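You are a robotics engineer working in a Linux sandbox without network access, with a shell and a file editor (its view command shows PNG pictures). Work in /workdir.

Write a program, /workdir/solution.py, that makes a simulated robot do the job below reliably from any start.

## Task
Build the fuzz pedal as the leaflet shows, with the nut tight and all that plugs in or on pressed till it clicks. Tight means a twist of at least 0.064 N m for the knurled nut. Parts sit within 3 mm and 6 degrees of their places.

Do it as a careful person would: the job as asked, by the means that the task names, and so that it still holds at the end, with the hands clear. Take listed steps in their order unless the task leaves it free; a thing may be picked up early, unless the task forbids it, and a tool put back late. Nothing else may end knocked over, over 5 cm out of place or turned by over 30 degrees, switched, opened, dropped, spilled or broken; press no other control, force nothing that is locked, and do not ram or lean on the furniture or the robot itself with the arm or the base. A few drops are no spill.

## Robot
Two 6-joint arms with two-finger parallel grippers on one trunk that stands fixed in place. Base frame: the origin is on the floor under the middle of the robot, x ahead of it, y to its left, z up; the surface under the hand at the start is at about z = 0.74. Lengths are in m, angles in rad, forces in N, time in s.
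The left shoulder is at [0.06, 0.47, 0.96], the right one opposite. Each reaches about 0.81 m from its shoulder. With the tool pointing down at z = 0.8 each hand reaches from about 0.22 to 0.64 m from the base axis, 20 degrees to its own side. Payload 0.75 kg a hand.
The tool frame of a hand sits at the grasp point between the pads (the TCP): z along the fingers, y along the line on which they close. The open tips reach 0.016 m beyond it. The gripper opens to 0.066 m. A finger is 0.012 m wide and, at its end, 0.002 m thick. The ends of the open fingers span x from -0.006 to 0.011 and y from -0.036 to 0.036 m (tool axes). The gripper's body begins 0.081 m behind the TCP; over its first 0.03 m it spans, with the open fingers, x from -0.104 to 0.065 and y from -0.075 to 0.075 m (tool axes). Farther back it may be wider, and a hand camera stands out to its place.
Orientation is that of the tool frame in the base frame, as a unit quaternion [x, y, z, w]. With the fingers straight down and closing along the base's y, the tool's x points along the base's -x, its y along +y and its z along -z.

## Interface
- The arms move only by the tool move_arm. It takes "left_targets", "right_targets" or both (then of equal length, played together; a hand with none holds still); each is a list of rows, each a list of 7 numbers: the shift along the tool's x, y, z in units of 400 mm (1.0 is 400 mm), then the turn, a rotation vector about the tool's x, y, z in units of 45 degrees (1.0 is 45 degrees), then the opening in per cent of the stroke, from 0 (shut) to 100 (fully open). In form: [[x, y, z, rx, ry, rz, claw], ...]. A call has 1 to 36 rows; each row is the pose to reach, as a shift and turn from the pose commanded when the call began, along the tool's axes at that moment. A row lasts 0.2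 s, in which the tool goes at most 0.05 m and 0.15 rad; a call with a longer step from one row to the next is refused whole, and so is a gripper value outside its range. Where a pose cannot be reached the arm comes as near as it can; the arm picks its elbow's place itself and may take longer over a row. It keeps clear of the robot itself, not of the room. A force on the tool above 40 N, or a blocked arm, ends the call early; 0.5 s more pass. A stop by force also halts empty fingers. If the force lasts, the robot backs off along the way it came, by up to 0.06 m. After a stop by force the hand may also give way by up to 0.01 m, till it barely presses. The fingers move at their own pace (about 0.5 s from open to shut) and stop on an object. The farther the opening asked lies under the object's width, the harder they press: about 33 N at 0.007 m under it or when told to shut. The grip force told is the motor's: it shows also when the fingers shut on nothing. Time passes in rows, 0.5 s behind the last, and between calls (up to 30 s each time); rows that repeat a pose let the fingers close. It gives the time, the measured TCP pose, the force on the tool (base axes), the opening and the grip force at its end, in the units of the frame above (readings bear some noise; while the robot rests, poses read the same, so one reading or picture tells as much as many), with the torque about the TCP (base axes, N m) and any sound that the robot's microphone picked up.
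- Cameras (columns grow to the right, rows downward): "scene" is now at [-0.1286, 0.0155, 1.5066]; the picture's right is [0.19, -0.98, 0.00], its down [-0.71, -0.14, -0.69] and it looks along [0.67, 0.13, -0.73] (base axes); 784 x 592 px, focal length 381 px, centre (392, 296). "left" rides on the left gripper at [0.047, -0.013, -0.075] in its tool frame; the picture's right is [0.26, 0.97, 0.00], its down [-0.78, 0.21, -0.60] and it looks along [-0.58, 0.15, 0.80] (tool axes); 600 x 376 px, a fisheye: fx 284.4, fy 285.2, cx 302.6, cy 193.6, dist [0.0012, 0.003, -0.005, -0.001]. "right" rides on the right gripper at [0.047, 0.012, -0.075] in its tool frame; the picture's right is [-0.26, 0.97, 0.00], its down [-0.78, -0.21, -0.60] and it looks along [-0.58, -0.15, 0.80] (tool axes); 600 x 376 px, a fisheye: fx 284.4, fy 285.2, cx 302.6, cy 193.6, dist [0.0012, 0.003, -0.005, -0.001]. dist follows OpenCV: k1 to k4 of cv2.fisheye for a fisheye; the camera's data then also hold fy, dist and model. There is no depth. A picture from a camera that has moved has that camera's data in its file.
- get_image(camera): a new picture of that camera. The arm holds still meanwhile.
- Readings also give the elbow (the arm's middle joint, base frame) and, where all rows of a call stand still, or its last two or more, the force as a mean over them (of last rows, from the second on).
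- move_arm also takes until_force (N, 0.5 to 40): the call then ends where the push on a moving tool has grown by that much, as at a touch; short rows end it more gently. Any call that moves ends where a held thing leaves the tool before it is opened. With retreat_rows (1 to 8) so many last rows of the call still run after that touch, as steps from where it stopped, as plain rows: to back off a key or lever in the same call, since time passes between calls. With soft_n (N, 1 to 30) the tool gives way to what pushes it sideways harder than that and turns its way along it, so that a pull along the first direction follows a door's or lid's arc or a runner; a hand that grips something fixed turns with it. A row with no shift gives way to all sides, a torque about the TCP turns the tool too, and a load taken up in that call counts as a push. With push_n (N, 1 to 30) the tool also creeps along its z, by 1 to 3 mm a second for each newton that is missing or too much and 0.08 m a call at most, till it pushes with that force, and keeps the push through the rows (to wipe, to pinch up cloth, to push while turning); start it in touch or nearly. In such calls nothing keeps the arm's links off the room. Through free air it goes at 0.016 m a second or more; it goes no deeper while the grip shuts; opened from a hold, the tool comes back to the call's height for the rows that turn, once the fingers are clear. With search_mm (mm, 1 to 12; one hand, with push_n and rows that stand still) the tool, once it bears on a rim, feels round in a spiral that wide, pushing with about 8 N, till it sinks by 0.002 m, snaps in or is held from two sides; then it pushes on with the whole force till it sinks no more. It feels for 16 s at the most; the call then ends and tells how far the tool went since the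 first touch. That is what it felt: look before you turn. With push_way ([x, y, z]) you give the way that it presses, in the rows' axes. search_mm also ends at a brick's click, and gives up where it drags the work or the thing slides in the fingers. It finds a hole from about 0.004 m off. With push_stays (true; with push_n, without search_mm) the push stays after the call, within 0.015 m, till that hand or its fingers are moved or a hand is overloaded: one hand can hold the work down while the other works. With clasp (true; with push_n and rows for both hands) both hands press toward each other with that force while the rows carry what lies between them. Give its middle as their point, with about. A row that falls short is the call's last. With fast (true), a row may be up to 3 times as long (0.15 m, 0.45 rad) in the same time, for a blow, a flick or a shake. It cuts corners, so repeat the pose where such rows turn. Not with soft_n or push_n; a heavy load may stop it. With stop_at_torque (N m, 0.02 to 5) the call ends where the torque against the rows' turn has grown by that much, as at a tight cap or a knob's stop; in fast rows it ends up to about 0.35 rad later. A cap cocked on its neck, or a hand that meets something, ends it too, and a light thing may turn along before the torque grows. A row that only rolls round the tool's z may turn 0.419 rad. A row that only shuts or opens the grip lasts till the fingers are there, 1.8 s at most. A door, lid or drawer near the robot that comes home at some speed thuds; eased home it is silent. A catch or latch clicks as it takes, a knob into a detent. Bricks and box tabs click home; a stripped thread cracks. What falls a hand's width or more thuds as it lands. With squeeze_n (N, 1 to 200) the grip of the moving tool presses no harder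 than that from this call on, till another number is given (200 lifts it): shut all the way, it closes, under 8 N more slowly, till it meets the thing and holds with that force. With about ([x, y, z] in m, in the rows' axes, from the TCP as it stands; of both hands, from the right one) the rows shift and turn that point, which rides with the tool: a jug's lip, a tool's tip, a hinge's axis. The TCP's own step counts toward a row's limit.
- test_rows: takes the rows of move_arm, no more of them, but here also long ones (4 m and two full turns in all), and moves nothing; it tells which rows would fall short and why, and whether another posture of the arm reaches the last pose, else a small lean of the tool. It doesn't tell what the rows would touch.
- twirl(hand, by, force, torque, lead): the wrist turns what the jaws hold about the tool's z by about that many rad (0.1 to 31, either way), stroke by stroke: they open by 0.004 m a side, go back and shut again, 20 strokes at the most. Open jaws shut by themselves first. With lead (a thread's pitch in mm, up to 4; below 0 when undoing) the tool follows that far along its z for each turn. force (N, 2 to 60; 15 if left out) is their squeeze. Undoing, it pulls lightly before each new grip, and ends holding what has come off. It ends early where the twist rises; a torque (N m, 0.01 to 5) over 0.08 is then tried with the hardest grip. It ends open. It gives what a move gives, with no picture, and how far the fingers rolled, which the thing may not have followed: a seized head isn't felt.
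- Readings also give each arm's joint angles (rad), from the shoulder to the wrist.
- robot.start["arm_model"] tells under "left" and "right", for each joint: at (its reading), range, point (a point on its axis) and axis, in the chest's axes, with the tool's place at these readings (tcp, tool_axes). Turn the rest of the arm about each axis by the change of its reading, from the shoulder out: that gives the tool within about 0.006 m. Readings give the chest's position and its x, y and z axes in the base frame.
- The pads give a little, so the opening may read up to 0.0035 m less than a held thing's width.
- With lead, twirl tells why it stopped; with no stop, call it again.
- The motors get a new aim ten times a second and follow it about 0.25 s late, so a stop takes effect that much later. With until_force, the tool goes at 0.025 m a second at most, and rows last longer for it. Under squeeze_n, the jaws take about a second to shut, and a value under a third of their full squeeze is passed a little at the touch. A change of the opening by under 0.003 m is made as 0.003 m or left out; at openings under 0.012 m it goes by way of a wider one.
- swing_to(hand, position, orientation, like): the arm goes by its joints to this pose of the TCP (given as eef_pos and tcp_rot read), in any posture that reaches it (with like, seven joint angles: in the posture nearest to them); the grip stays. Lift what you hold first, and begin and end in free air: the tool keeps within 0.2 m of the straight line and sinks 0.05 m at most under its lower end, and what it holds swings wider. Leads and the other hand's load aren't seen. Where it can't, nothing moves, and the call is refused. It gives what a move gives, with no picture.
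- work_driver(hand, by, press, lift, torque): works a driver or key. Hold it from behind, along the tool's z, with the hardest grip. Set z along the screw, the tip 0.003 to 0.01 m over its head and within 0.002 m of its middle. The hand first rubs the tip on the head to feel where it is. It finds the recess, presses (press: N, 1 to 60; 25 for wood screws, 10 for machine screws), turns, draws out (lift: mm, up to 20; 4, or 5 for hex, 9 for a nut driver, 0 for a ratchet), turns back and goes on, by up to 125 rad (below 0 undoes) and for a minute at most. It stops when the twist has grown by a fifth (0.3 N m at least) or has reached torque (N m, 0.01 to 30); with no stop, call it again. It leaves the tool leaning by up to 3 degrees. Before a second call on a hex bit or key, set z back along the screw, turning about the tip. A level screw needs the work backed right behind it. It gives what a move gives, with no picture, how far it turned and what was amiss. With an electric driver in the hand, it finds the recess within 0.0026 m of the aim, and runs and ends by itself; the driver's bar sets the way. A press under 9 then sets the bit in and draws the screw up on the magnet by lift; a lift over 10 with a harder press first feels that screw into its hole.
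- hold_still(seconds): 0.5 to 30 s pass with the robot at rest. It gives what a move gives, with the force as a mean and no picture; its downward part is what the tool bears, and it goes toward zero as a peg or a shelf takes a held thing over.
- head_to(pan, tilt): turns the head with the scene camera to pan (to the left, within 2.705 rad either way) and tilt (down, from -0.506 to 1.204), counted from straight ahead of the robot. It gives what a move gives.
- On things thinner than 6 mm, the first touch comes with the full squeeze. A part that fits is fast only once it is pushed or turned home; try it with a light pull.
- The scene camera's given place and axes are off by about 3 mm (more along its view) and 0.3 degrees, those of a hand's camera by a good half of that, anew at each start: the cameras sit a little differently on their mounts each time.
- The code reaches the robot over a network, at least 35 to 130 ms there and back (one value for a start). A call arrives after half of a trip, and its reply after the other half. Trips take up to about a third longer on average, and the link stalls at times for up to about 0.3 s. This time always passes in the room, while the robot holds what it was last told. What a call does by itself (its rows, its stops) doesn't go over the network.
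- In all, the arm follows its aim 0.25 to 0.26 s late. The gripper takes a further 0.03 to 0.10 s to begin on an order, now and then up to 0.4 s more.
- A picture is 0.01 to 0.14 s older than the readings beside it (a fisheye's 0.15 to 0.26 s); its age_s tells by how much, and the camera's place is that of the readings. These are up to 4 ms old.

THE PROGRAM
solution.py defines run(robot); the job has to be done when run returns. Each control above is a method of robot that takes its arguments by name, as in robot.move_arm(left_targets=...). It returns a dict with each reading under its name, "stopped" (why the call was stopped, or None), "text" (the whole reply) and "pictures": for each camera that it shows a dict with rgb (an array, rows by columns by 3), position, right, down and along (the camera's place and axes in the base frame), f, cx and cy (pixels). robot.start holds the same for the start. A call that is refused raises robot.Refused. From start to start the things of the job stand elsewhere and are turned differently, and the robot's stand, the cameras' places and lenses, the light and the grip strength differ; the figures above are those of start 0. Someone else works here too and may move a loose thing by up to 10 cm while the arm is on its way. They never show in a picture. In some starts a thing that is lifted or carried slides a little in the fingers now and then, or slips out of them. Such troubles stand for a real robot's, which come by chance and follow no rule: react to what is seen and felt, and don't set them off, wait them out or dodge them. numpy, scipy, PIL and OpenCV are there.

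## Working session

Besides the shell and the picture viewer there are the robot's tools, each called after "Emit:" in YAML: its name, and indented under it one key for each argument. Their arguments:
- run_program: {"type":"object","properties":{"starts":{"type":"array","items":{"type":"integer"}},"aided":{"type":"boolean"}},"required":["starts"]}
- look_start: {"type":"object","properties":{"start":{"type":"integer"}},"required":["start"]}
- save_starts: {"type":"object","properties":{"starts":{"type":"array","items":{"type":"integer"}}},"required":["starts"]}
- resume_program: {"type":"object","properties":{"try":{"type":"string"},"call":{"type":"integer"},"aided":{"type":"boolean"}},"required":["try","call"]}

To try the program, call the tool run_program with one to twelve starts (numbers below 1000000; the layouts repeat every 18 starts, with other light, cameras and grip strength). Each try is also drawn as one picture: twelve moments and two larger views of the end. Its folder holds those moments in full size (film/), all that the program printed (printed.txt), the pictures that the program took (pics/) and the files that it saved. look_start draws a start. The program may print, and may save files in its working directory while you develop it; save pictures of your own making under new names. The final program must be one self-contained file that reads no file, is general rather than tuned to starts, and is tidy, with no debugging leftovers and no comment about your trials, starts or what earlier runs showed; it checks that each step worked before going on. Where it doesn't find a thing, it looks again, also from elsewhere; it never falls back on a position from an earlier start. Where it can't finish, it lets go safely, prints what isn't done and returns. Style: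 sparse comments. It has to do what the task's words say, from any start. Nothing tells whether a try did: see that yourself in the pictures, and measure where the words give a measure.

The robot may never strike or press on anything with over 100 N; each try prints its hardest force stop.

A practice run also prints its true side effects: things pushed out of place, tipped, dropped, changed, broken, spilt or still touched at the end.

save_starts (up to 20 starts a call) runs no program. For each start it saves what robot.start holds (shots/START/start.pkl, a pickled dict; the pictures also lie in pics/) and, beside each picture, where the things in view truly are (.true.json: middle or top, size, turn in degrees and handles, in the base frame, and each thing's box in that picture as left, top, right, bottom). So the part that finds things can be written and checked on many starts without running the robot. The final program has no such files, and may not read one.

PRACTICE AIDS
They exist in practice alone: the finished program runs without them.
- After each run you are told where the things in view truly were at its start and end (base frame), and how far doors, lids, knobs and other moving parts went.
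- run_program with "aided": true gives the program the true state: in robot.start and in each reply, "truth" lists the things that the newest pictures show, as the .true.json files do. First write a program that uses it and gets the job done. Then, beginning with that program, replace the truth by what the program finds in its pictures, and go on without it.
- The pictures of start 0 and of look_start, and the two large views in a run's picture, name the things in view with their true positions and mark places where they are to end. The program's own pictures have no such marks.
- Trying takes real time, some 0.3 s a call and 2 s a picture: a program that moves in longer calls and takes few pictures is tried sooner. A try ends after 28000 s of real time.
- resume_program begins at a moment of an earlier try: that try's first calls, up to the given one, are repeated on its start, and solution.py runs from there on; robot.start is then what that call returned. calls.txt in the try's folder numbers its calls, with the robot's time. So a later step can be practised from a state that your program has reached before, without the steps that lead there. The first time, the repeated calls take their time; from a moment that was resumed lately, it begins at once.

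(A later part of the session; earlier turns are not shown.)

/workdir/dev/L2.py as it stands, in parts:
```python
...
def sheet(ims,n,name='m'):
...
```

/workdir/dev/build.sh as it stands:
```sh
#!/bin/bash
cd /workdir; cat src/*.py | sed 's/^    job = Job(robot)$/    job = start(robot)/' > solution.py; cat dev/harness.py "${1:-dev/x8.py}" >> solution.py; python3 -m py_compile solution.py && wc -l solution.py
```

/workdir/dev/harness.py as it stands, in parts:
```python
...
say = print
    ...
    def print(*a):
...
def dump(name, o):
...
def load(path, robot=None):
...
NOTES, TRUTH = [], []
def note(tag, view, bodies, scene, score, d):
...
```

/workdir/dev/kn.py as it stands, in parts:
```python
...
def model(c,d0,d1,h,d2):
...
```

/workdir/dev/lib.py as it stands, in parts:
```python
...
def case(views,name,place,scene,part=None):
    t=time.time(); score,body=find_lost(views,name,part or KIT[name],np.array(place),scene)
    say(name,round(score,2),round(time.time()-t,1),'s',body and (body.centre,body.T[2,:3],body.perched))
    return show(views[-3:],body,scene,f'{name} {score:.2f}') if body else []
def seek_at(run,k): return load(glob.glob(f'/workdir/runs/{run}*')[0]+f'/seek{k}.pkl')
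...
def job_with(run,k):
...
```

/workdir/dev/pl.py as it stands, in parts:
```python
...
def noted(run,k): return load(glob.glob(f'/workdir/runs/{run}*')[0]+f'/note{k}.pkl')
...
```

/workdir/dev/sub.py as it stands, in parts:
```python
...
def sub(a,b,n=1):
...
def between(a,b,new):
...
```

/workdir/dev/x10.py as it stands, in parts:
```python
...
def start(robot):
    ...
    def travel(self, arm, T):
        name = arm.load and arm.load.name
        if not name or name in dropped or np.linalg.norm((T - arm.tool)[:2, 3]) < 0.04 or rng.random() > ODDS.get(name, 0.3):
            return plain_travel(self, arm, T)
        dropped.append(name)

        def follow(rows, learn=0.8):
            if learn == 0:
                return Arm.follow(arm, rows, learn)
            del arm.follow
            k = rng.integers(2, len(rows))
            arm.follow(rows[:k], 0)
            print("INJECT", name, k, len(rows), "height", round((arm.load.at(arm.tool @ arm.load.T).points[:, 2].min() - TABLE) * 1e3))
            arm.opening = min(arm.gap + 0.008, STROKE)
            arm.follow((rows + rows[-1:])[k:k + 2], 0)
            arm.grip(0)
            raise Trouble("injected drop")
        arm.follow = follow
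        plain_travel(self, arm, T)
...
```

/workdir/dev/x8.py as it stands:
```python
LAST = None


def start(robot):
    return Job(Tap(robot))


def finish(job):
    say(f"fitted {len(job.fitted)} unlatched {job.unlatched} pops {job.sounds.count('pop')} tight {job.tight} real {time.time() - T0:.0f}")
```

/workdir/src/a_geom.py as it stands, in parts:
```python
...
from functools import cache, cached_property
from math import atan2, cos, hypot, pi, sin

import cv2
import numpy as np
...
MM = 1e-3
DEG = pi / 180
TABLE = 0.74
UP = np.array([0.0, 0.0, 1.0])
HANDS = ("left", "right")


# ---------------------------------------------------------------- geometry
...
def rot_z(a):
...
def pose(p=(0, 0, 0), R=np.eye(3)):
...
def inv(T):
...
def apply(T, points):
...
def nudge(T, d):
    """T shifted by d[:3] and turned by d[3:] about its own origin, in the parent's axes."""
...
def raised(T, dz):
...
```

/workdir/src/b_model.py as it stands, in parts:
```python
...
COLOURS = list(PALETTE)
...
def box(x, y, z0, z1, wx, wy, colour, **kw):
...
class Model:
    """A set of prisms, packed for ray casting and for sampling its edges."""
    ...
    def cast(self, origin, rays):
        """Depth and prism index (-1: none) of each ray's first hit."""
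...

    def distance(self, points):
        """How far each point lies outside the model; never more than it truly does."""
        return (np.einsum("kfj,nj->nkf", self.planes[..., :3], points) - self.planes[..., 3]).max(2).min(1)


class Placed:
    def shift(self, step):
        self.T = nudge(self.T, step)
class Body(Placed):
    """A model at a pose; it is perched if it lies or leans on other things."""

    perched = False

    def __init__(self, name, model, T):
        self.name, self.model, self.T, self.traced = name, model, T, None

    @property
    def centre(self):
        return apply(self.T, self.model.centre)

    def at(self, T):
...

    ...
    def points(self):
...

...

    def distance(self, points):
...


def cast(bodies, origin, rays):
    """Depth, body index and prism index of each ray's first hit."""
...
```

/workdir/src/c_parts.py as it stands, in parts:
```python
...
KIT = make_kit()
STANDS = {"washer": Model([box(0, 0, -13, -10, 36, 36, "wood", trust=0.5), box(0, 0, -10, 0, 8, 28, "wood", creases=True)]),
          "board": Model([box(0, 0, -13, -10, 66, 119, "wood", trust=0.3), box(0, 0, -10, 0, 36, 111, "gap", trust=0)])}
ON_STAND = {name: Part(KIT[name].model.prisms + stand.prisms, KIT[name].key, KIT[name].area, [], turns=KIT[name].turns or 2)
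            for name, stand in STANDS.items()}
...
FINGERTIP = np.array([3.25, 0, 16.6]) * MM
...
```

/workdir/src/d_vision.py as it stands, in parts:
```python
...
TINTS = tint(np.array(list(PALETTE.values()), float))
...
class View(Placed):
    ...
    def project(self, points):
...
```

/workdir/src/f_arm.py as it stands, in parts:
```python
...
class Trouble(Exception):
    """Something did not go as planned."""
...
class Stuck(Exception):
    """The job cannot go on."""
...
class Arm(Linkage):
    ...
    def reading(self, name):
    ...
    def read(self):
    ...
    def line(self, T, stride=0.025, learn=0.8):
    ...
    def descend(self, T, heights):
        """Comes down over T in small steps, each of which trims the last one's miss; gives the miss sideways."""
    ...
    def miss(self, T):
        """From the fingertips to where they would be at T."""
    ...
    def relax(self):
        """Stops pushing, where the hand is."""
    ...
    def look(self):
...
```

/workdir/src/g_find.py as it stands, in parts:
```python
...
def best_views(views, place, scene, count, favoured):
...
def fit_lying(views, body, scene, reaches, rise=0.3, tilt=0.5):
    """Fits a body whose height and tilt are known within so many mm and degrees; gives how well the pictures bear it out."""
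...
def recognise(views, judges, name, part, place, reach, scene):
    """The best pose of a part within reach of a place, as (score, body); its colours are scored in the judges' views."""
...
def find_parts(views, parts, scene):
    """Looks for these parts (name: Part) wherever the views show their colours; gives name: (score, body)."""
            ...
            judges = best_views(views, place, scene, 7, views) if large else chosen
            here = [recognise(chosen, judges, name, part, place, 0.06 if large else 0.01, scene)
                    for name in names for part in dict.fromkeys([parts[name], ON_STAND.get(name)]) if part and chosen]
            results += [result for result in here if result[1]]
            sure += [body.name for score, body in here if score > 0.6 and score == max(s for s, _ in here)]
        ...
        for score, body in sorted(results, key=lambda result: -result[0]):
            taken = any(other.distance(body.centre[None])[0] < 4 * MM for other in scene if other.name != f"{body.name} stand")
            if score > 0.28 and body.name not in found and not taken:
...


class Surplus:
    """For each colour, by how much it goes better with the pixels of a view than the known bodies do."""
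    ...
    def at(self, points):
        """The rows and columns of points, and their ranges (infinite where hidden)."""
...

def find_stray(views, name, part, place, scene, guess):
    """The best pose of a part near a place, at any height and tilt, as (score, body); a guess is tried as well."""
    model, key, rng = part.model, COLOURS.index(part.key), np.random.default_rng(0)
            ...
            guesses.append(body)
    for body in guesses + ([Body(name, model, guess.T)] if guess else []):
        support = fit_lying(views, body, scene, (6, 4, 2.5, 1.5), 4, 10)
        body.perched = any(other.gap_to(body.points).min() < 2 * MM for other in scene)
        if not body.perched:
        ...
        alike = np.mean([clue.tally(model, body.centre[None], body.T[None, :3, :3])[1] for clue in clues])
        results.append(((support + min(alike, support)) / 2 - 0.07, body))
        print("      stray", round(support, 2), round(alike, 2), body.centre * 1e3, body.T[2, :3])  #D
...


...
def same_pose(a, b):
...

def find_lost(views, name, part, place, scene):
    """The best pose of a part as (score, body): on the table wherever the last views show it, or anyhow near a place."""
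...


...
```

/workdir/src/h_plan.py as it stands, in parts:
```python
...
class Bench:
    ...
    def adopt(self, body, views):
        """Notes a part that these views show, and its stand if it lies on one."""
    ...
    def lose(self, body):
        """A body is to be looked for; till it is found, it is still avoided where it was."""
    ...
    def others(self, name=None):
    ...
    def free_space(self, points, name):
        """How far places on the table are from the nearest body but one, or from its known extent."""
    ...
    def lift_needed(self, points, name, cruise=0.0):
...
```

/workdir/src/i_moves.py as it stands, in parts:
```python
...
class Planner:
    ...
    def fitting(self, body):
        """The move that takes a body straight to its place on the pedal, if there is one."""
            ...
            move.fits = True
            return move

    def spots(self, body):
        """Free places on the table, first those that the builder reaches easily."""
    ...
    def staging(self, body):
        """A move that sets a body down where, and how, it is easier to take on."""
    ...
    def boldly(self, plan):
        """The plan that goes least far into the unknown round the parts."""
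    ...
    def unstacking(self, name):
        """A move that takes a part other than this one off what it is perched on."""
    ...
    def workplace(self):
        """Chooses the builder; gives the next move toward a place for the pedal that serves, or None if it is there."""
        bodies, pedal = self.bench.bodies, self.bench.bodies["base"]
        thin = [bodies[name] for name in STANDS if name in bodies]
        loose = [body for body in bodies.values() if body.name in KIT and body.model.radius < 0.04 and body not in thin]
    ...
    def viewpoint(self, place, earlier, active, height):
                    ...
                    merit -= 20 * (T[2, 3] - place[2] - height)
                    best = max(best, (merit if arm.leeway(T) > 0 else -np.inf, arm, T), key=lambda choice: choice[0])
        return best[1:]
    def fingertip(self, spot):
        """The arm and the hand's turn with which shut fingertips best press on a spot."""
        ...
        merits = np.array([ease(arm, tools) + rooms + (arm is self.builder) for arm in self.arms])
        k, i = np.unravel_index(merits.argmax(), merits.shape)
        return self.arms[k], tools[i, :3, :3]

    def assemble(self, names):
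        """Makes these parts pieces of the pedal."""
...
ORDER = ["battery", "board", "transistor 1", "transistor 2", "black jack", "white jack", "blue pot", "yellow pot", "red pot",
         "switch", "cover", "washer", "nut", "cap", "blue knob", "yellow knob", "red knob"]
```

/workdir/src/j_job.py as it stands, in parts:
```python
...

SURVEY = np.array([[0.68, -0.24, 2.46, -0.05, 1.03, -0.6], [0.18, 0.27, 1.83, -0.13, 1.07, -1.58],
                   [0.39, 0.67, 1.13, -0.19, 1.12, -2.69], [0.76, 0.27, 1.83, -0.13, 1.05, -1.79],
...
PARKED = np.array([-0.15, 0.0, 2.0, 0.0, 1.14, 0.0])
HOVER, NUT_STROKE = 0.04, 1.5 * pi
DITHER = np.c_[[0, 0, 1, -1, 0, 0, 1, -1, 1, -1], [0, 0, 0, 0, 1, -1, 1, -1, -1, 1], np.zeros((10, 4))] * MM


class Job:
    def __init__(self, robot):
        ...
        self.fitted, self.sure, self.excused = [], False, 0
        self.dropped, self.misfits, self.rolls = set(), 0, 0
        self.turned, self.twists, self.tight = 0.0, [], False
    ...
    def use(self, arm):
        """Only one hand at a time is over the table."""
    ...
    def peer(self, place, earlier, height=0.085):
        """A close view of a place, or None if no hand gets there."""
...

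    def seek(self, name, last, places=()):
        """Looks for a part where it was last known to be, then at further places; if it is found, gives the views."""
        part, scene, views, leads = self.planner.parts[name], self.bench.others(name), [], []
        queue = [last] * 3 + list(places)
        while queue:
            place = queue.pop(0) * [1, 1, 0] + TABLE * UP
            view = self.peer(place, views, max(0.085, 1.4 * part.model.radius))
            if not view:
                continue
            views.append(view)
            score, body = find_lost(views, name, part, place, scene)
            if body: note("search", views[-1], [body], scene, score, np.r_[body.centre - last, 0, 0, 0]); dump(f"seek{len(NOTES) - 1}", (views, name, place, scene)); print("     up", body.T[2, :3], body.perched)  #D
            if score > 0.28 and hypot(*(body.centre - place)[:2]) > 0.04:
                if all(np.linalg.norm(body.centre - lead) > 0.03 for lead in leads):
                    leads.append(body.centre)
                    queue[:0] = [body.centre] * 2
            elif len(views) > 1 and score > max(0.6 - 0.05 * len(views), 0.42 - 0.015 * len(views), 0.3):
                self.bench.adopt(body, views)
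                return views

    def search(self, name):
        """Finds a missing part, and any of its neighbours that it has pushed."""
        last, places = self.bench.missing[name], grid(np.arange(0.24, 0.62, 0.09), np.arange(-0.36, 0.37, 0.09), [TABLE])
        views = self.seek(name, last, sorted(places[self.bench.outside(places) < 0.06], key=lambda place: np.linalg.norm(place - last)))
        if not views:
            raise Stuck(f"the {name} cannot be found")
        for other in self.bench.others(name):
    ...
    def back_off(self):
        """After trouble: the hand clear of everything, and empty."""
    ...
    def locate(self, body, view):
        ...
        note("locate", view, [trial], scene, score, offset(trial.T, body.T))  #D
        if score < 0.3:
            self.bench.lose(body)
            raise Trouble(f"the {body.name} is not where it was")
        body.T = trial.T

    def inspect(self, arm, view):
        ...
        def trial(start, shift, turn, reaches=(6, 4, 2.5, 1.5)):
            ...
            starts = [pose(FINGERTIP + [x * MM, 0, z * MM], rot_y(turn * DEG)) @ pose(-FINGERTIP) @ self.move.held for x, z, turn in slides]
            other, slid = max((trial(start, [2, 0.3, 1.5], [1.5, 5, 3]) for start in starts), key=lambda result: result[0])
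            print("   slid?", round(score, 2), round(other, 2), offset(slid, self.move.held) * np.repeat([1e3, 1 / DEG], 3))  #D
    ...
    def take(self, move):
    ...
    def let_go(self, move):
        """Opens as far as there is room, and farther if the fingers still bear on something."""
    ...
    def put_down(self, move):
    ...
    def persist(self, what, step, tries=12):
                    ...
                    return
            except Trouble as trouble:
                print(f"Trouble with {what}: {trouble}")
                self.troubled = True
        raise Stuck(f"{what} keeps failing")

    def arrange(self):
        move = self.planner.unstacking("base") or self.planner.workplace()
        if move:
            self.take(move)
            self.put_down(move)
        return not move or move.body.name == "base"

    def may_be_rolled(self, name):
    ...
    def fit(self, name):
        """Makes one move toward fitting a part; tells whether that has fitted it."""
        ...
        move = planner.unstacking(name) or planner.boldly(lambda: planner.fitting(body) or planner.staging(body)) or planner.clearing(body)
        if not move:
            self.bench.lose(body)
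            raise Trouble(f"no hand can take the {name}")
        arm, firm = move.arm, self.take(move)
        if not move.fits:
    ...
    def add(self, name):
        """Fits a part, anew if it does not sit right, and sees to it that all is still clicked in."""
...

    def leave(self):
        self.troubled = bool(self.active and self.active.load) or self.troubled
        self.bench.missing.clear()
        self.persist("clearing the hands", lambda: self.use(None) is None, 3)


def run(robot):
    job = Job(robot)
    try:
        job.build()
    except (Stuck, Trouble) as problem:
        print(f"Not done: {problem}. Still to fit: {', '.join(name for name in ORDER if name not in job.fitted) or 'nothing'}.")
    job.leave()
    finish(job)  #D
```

View /workdir/pics/m.png

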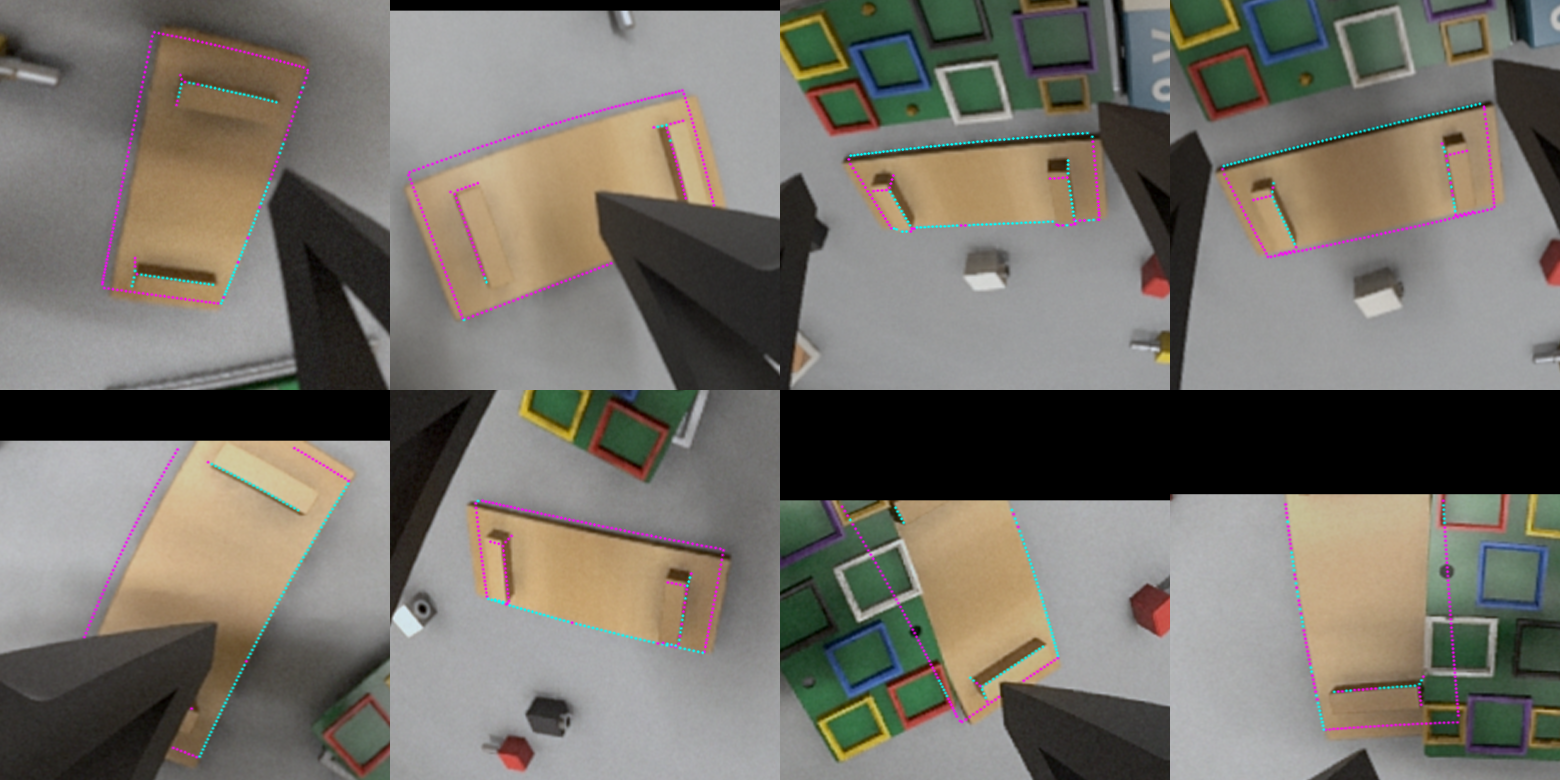

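```bash
cd /workdir; export OMP_NUM_THREADS=1; cat > dev/t1.py <<'E'
exec(open('/workdir/dev/lib.py').read())
cases=[]
for run in ('057_start58','057_start49','057_start53'):
    k=max(int(f.split('seek')[-1][:-4]) for f in glob.glob(f'/workdir/runs/{run}/seek*.pkl'))
    views,name,place,scene=seek_at(run,k)
    st=[b for b in scene if b.name=='board stand'][0]
    cases.append((st,sorted(views,key=lambda v:np.linalg.norm(v.project(st.centre)-[300,110]))[:3]))
def f(w,l,y,rw,rl):
    m=Model([box(0, 0, -13, -10, w, l, "wood", trust=0.3)]+[box(0,s*y,-10,0,rl,rw,"wood",creases=True) for s in (-1,1)])
    return np.mean([fit_lying(vs,Body('s',m,st.T),[],(4,2,1.5)) for st,vs in cases])
p=[48,110,38.5,8,32]; best=f(*p)
for step in (2,1,1):
    for i in range(5):
        for s in (-1,1):
            q=list(p); q[i]+=s*step*(.5 if i==2 else 1); v=f(*q)
            if v>best: best,p=v,q
    say(p,best)
E
python3 dev/t1.py
```

```text
[48, 112, 37.5, 8, 30] 0.5878134932773725
[48, 112, 38.0, 9, 30] 0.5986788321339337
[48, 113, 38.0, 9, 29] 0.6113984375029545
```

```bash
cd /workdir; export OMP_NUM_THREADS=1; cat > dev/t1.py <<'E'
exec(open('/workdir/dev/lib.py').read())
for run,k in (('057_start49',21),('057_start53',29),('057_start55',9)):
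    views,name,place,scene=seek_at(run,k); b=noted(run,k)[2][0]
    for v in views[-2:]:
        c=Surplus(v,scene); ways,points,colours=b.model.aspects
        i=((v.T[:3,3]-b.centre)@b.T[:3,:3]@ways.T).argmax()
        r,cc,rg=c.at(apply(b.T,points[i])); ok=np.isfinite(rg)&(colours[i]>=0)
        say(run,{COLOURS[q]:(int((ok&(colours[i]==q)).sum()),round(float(c.agree[q][r,cc][ok&(colours[i]==q)].mean()),2)) for q in set(colours[i][ok])})
        g=ok&(colours[i]==COLOURS.index('board')); L=v.look[::2,::2][r,cc][g]; say(np.median(L,0),np.percentile(np.arctan2(L[:,1],L[:,0])/DEG,[10,30,50,70,90]),atan2(*TINTS[COLOURS.index('board')][1::-1])/DEG)
E
python3 dev/t1.py
```

```text
057_start49 {'black': (22, 0.06), 'white': (20, -0.02), 'hole': (2, 1.0), 'red': (17, 0.18), 'yellow': (18, 0.17), 'blue': (19, -0.28), 'purple': (18, -0.4), 'board': (198, 0.22), 'gold': (23, 0.18)}
[-0.4   0.12 -0.62  0.03] [ 81.79 158.15 164.38 166.98 169.39] 169.1405046234951
057_start49 {'black': (9, 0.23), 'white': (18, 0.03), 'hole': (4, 0.31), 'red': (14, 0.32), 'yellow': (13, 0.97), 'blue': (20, 0.51), 'purple': (21, -0.08), 'board': (284, 0.36), 'gold': (20, 0.45)}
[-0.42  0.12 -0.51  0.03] [ 82.06 159.09 164.98 166.57 168.86] 169.1405046234951
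057_start53 {'black': (18, -0.01), 'white': (17, 0.51), 'hole': (3, 1.0), 'red': (14, 0.35), 'yellow': (16, 0.42), 'blue': (14, 0.19), 'purple': (15, 0.1), 'board': (277, 0.16), 'gold': (23, 0.25)}
[-0.43  0.14 -0.7   0.03] [ 73.19 157.09 162.14 164.31 166.66] 169.1405046234951
057_start53 {'black': (18, 0.07), 'white': (20, -0.38), 'hole': (2, 1.0), 'red': (18, 0.33), 'yellow': (17, 0.58), 'blue': (17, -0.01), 'purple': (19, -0.22), 'board': (210, 0.21), 'gold': (25, 0.69)}
[-0.52  0.18 -0.92  0.04] [106.76 150.22 159.89 165.53 169.87] 169.1405046234951
057_start55 {'black': (16, 0.04), 'white': (16, -0.06), 'hole': (3, 0.93), 'red': (2, -1.0), 'yellow': (5, 0.67), 'blue': (8, -0.11), 'purple': (15, -0.52), 'board': (242, -0.12), 'gold': (20, 0.02)}
[-0.26  0.1  -0.49  0.02] [ 82.96 155.84 159.96 164.41 167.63] 169.1405046234951
057_start55 {'black': (16, 0.44), 'white': (15, 0.07), 'hole': (2, 1.0), 'red': (14, 0.36), 'yellow': (14, 0.35), 'blue': (14, 0.56), 'purple': (15, -0.27), 'board': (308, -0.22), 'gold': (21, 0.32)}
[-0.24  0.11 -0.54  0.03] [ 84.68 151.74 157.13 160.16 163.71] 169.1405046234951
```

```bash
cd /workdir; export OMP_NUM_THREADS=1; cp -r src src_bak6; cat dev/sub.py; cat > dev/p1.py <<'E'
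exec(open('/workdir/dev/sub.py').read())
between('SURVEY = np.array','HOVER, NUT_STROKE','''SURVEY = np.array([[0.72, -0.27, 2.43, -0.04, 1.09, -0.57], [0.26, 0.24, 1.74, -0.12, 1.2, -1.52],
                   [0.44, 0.58, 1.25, -0.2, 1.1, -2.63], [0.76, 0.27, 1.83, -0.13, 1.05, -1.79],
                   [0.97, 0.37, 1.74, 0.02, 0.98, -0.61], [0.9, 0.56, 1.41, -0.3, 1.11, -0.14],
                   [0.74, 0.71, 1.24, -0.06, 0.97, -0.02], [0.77, 0.7, 1.22, 0.3, 1.29, 0.74],
                   [0.59, 0.92, 0.73, -0.02, 1.43, 0.07], [0.33, 0.46, 1.46, 0.04, 1.34, 0.05],
                   [0.56, 0.39, 1.63, 0.13, 1.09, 1.56], [0.65, 0.17, 1.98, 0.02, 0.88, 2.73],
                   [0.24, 0.38, 1.55, 0.01, 0.92, 2.8]])
PARKED = np.array([0.0, -0.2, 1.79, 0.0, 1.55, 0.0])
''')
sub('''Model([box(0, 0, -13, -10, 66, 119, "wood", trust=0.3), box(0, 0, -10, 0, 36, 111, "gap", trust=0)])}''',
'''Model([box(0, 0, -13, -10, 48, 113, "wood", trust=0.3)] +
                         [box(0, s * 38, -10, 0, 30, 8, "wood", trust=0.3, creases=True) for s in (-1, 1)])}''')
sub('''            here = [recognise(chosen, judges, name, part, place, 0.06 if large else 0.01, scene)
                    for name in names for part in dict.fromkeys([parts[name], ON_STAND.get(name)]) if part and chosen]
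''','''            here = [recognise(chosen, judges, name, parts[name], place, 0.06 if large else 0.01, scene) for name in names if chosen]
''')
sub(''' for other in scene if other.name != f"{body.name} stand")''',' for other in scene)')
sub('''def find_stray(views, name, part, place, scene, guess):
    """The best pose of a part near a place, at any height and tilt, as (score, body); a guess is tried as well."""''',
'''def find_stray(views, name, part, place, scene, hints):
    """The best pose of a part near a place, at any height and tilt, as (score, body); hints are tried as well."""''')
sub('''guesses + ([Body(name, model, guess.T)] if guess else []):''','''guesses + [Body(name, model, hint.T) for hint in hints if hint and np.linalg.norm(hint.centre - place) < 0.08]:''')
sub('''results.append(((support + min(alike, support)) / 2 - 0.07, body))''','''results.append((support - 0.07 - np.clip(support - alike, 0, 0.1 if model.radius > 0.04 else 1) / 2, body))''')
between('def find_lost(','    if body:\n        body.T = max((rolled','''def find_lost(views, name, part, place, scene, hint, on_stand):
    """The best pose of a part as (score, body): on the table wherever the last views show it, or anyhow near a place."""
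    ways = [(part, scene)]
    if on_stand:
        ways.append((ON_STAND[name], [other for other in scene if other.name != f"{name} stand"]))
    score, body = max((find_parts(views[-6:], {name: kind}, others).get(name, (0, None)) for kind, others in ways), key=SCORE)
    near = best_views(views, place, [], 3, views)
    if score < 0.62 and len(near) > 1:
        rival, stray = find_stray(near, name, part, place, scene, [body, hint])
        if rival > score:
            score, body = rival, body if body and same_pose(body, stray) else stray
''')
import re
for f in ('g_find','j_job'):
    s=open(f'/workdir/src/{f}.py').read().replace('key=lambda result: result[0]','key=SCORE'); open(f'/workdir/src/{f}.py','w').write(s)
sub('HANDS = ("left", "right")\n','HANDS = ("left", "right")\nSCORE = itemgetter(0)\n')
sub('from math import atan2, cos, hypot, pi, sin\n','from math import atan2, cos, hypot, pi, sin\nfrom operator import itemgetter\n')
sub('key=lambda choice: choice[0]','key=SCORE')
between('    def seek(self','    def search(self','''    def seek(self, name, last, places=()):
        """Looks for a part where it was last known to be, then at further places; if it is found, gives the views."""
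        part, scene, views, leads = self.planner.parts[name], self.bench.others(name), [], []
        queue, best = [last] * 3 + list(places), (0.3, None)
        while queue:
            place = queue.pop(0) * [1, 1, 0] + TABLE * UP
            view = self.peer(place, views, max(0.085, 1.4 * part.model.radius))
            if not view:
                continue
            views.append(view)
            score, body = find_lost(views, name, part, place, scene, best[1], name in STANDS and name not in self.dropped)
            if body: note("search", views[-1], [body], scene, score, np.r_[body.centre - last, 0, 0, 0]); dump(f"seek{len(NOTES) - 1}", (views, name, place, scene)); print("     up", body.T[2, :3], body.perched)  #D
            best = max(best, (score, body), key=SCORE)
            if score > 0.28 and hypot(*(body.centre - place)[:2]) > 0.04:
                if all(np.linalg.norm(body.centre - lead) > 0.03 for lead in leads):
                    leads.append(body.centre)
                    queue[:0] = [body.centre] * 2
            elif len(views) > 1 and score > max(0.6 - 0.05 * len(views), 0.42 - 0.015 * len(views), 0.3, best[0] - 0.1):
                self.bench.adopt(body, views)
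                body.vouched = True
                return views
            if len(views) % 6 == 0 and best[1]:
                queue.insert(0, best[1].centre)
                best = max(0.3, best[0] - 0.1), best[1]

''')
sub('''    """A model at a pose; it is perched if it lies or leans on other things."""

    perched = False
''','''    """A model at a pose; it is perched if it lies or leans on other things, vouched if a search has just found it there."""

    perched = vouched = False
''')
sub('''        if score < 0.3:
            self.bench.lose(body)
            raise Trouble(f"the {body.name} is not where it was")
        body.T = trial.T
''','''        if score > 0.3:
            body.T = trial.T
        elif not body.vouched:
            self.bench.lose(body)
            raise Trouble(f"the {body.name} is not where it was")
''')
sub('''        if not move:
            self.bench.lose(body)
            raise Trouble(f"no hand can take the {name}")
''','''        if not move:
            self.dislodge(body)
            return False
''')
sub('''    def arrange(self):
        move = self.planner.unstacking("base") or self.planner.workplace()
        if move:
            self.take(move)
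            self.put_down(move)
        return not move or move.body.name == "base"
''','''    def dislodge(self, body):
        """A part that no hand can take is looked at again; the next time it is drawn into the open with shut fingertips."""
        self.bench.lose(body)
        self.baffled = not self.baffled
        print("BAFFLED", body.name, self.baffled)  #D
        if not self.baffled:
            spot, way = body.top_over(apply(body.T, body.model.centres[0])), self.planner.way_out(body)
            arm, turn = self.planner.fingertip(spot)
            self.use(arm)
            T, arm.opening = pose(spot - turn @ FINGERTIP, turn), 0.0
            self.bench.travel(arm, raised(T, 0.012))
            arm.descend(T, np.array([8, 5, 2, -1]) * MM)
            arm.line(nudge(T, np.r_[way - 3 * MM * UP, 0, 0, 0]), 0.006, learn=0)
            print("DRAG", way * 1e3, -arm.miss(T) * 1e3, arm.reading("ft_force"))  #D
            arm.relax()
            arm.line(raised(arm.tool, 0.025), learn=0)
            self.dropped.add(body.name)

    def arrange(self):
        """Makes one move toward a good place for the base; tells whether it is there."""
        there, move = self.planner.workplace()
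        if move:
            self.take(move)
            self.put_down(move)
        elif not there:
            self.dislodge(self.pedal)
        return there
''')
sub('''        """Chooses the builder; gives the next move toward a place for the pedal that serves, or None if it is there."""
        bodies, pedal = self.bench.bodies, self.bench.bodies["base"]
''','''        """Chooses the builder; gives whether the base will then be in a place that serves, and the next move, if any."""
        bodies, pedal, move = self.bench.bodies, self.bench.bodies["base"], self.unstacking("base")
        if move:
            return False, move
''')
sub('''                return move
        raise Stuck("there is no room to build in")
''','''                return not in_way[:, i].any(), move
        return False, None

    def way_out(self, body):
        """The short shift that takes a body farthest into the open."""
        def openness(way):
            shifted = apply(body.T, body.model.lattice) + way
            reach = min(np.linalg.norm((body.centre + way - arm.shoulder)[:2]) for arm in self.arms)
            return self.bench.free_space(shifted, body.name).min() - 0.5 * max(reach - 0.5, 0.28 - body.centre[0] - way[0], 0)

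        return max((rot_z(a * DEG)[:, 0] * 0.035 for a in range(0, 360, 20)), key=lambda way: openness(way) + openness(way / 2))
''')
sub('''        k, i = np.unravel_index(merits.argmax(), merits.shape)
        return self.arms[k]''','''        k, i = np.unravel_index(merits.argmax(), merits.shape)
        if merits[k, i] == -np.inf:
            raise Trouble("no fingertip gets there")
        return self.arms[k]''')
sub('''    def distance(self, points):
        return self.model.distance(apply(inv(self.T), points))
''','''    def distance(self, points):
        return self.model.distance(apply(inv(self.T), points))

    def top_over(self, point):
        """The highest point of the body straight over a point in it."""
        return point + UP * (0.1 - cast([self], point + 0.1 * UP, -UP[None])[0][0])
''')
sub('self.dropped, self.misfits, self.rolls = set(), 0, 0','self.dropped, self.misfits, self.rolls, self.baffled = set(), 0, 0, False')
sub('''            except Trouble as trouble:
                print(f"Trouble with {what}: {trouble}")
''','''            except MISHAPS as trouble:
                print(f"Trouble with {what}: {trouble}")
                if not isinstance(trouble, Trouble): import traceback; print("CRASH", traceback.format_exc()); say("CRASH", trouble)  #D
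''')
sub('''HOVER, NUT_STROKE = 0.04, 1.5 * pi
''','''HOVER, NUT_STROKE = 0.04, 1.5 * pi
MISHAPS = Trouble, ValueError, IndexError, cv2.error  # A picture that shows too little can upset a fit.
''')
between('    def leave(self):','def run(robot)','''    def leave(self):
        """Sets down what is still held, where it came from or else right below, and parks the hand."""
        arm = self.active
        if arm and (arm.load or self.troubled):
            with suppress(*MISHAPS):
                self.back_off()
        if arm and arm.load:
            with suppress(Trouble):
                arm.line(raised(arm.tool, self.bench.lift_needed(apply(raised(arm.tool, -1), arm.load.points), None) - 1.015), learn=0)
            with suppress(Trouble):
                self.let_go(self.move)
        for _ in range(3):
            with suppress(Trouble):
                self.use(None)


''')
sub('''    except (Stuck, Trouble) as problem:
        print(f"Not done: {problem}. Still to fit: {', '.join(name for name in ORDER if name not in job.fitted) or 'nothing'}.")
    job.leave()
''','''    except (Stuck, *MISHAPS) as problem:
        print(f"Not done: {problem}. Still to fit: {', '.join(name for name in ORDER if name not in job.fitted) or 'nothing'}.")
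        say("Not done", problem)  #D
    finally:
        job.leave()
''')
E
python3 dev/p1.py; dev/build.sh; grep -n "workplace()" dev/*.py | head
```

```text
import glob as _g
def _find(a):
    fs=[f for f in sorted(_g.glob('/workdir/src/*.py')) if a in open(f).read()]
    if len(fs)!=1: print('!!! MATCH',len(fs),repr(a[:90])); return None
    return fs[0]
def sub(a,b,n=1):
    f=_find(a)
    if f:
        s=open(f).read()
        if n and s.count(a)>1: print('!!! several',repr(a[:80]))
        open(f,'w').write(s.replace(a,b) if n==0 else s.replace(a,b,n))
def between(a,b,new):
    f=_find(a)
    if f:
        s=open(f).read(); i=s.index(a); j=s.index(b,i+1) if b else len(s); open(f,'w').write(s[:i]+new+s[j:])
2609 solution.py
dev/bm.py:5:        m=P.workplace()
dev/p1.py:94:        move = self.planner.unstacking("base") or self.planner.workplace()
dev/p1.py:119:        there, move = self.planner.workplace()
dev/sol_048.py:1985:        move = self.planner.workplace()
dev/t5.py:8:    m=P.workplace(); B.bodies[m.body.name]=settled(m.body.at(m.goal)); print('==>',m.body.name)
dev/tplan.py:22:            m=P.workplace()
```

```bash
cd /workdir; export OMP_NUM_THREADS=1; sed -i 's/np.array(place),scene)$/np.array(place),scene,None,False)/' dev/lib.py; sed -i 's/m=P.workplace()/m=P.workplace()[1]/' dev/tplan.py dev/bm.py; cat > dev/t1.py <<'E'
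exec(open('/workdir/dev/lib.py').read())
print=lambda *a:None
ims=[]
for run,k in (('057_start49',20),('057_start53',28),('057_start55',9),('057_start58',48),('057_start51',71),('057_start51',68)):
    views,name,place,scene=seek_at(run,k)
    for b in scene:
        if b.name=='board stand': b.model=STANDS['board']
    ims+=case(views,name,noted(run,k)[2][0].centre*[1,1,0]+[0,0,.74],scene)
    job,b=job_with(run,k); s,b=find_lost(views,name,KIT[name],b.centre*[1,1,0]+[0,0,.74],scene,None,False); job.bench.bodies[name]=b; job.bench.bodies['board stand'].model=STANDS['board']
    P=job.planner; t=time.time(); m=P.boldly(lambda: P.fitting(b) or P.staging(b)); say('   move',m and (m.fits,m.arm.hand),round(time.time()-t),P.way_out(b)*1e3)
sheet(ims,6)
E
python3 dev/t1.py
```

```text
board 0.51 2.8 s (array([ 0.41, -0.13,  0.76]), array([-0., -0.,  1.]), True)
   move (True, 'right') 0 [  6.08 -34.47   0.  ]
board 0.54 2.0 s (array([ 0.35, -0.05,  0.76]), array([ 0.02, -0.18,  0.98]), True)
   move (True, 'right') 0 [-32.89 -11.97   0.  ]
board 0.65 1.2 s (array([0.4 , 0.01, 0.74]), array([-0.07, -0.02,  1.  ]), False)
   move (True, 'right') 0 [-32.89 -11.97   0.  ]
transistor 2 0.28 1.6 s (array([ 0.31, -0.  ,  0.77]), array([ 0.19, -0.14,  0.97]), True)
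   move (False, 'left') 1 [-26.81 -22.5    0.  ]
white jack 0.39 5.8 s (array([ 0.26, -0.1 ,  0.75]), array([-0.3 , -0.09,  0.95]), True)
   move (False, 'right') 1 [-6.08 34.47  0.  ]
white jack 0.39 5.1 s (array([ 0.26, -0.1 ,  0.75]), array([-0.3 , -0.09,  0.95]), True)
   move (False, 'right') 1 [-6.08 34.47  0.  ]
```

View /workdir/pics/m.png

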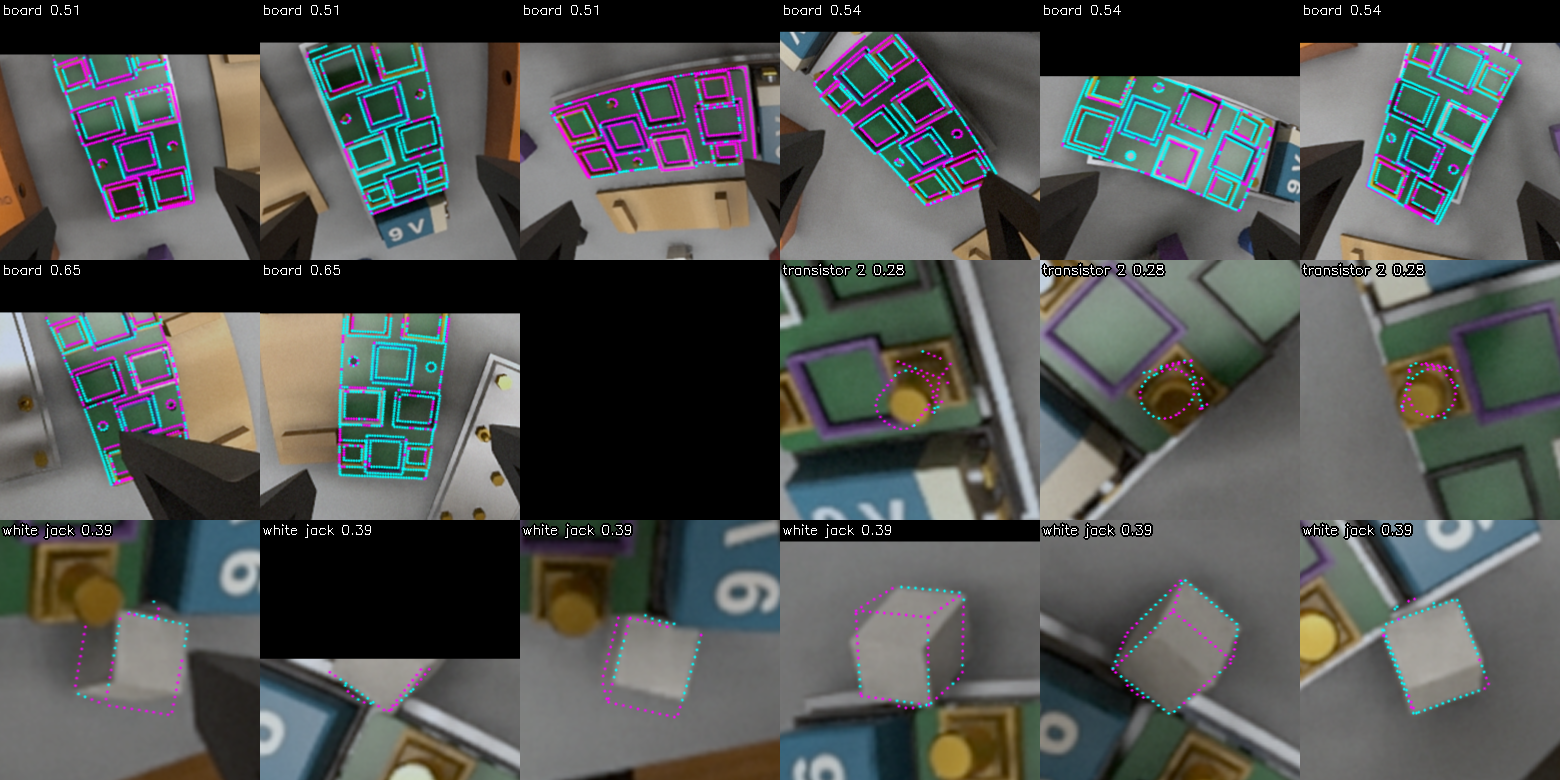

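```bash
cd /workdir; export OMP_NUM_THREADS=1; cat > dev/p1.py <<'E'
exec(open('/workdir/dev/sub.py').read())
sub('def find_lost(views, name, part, place, scene, hint, on_stand):','def find_lost(views, name, part, place, scene, hints, on_stand):')
sub('[body, hint])','[body, *hints])')
sub('''place, scene, best[1], name in STANDS''','''place, scene, [best[1], home], name in STANDS''')
sub('''        queue, best = [last] * 3 + list(places), (0.3, None)
''','''        queue, best = [last] * 3 + list(places), (0.3, None)
        home = self.fitted and name != "base" and Body(name, part.model, self.pedal.T @ part.place)
''')
E
python3 dev/p1.py; sed -i 's/scene,None,False)/scene,[],False)/' dev/lib.py; sed -i 's/^ODDS = .*/ODDS = {"base": 0.8, "board": 0.4, "cover": 0.7, "washer": 0.5, "nut": 0.5, "cap": 0.5, "blue knob": 0.3, "red knob": 0.3, "yellow knob": 0.3}/; s/ODDS.get(name, 0.3)/ODDS.get(name, 0.06)/' dev/x10.py; dev/build.sh dev/x10.py
```

```text
2637 solution.py
```

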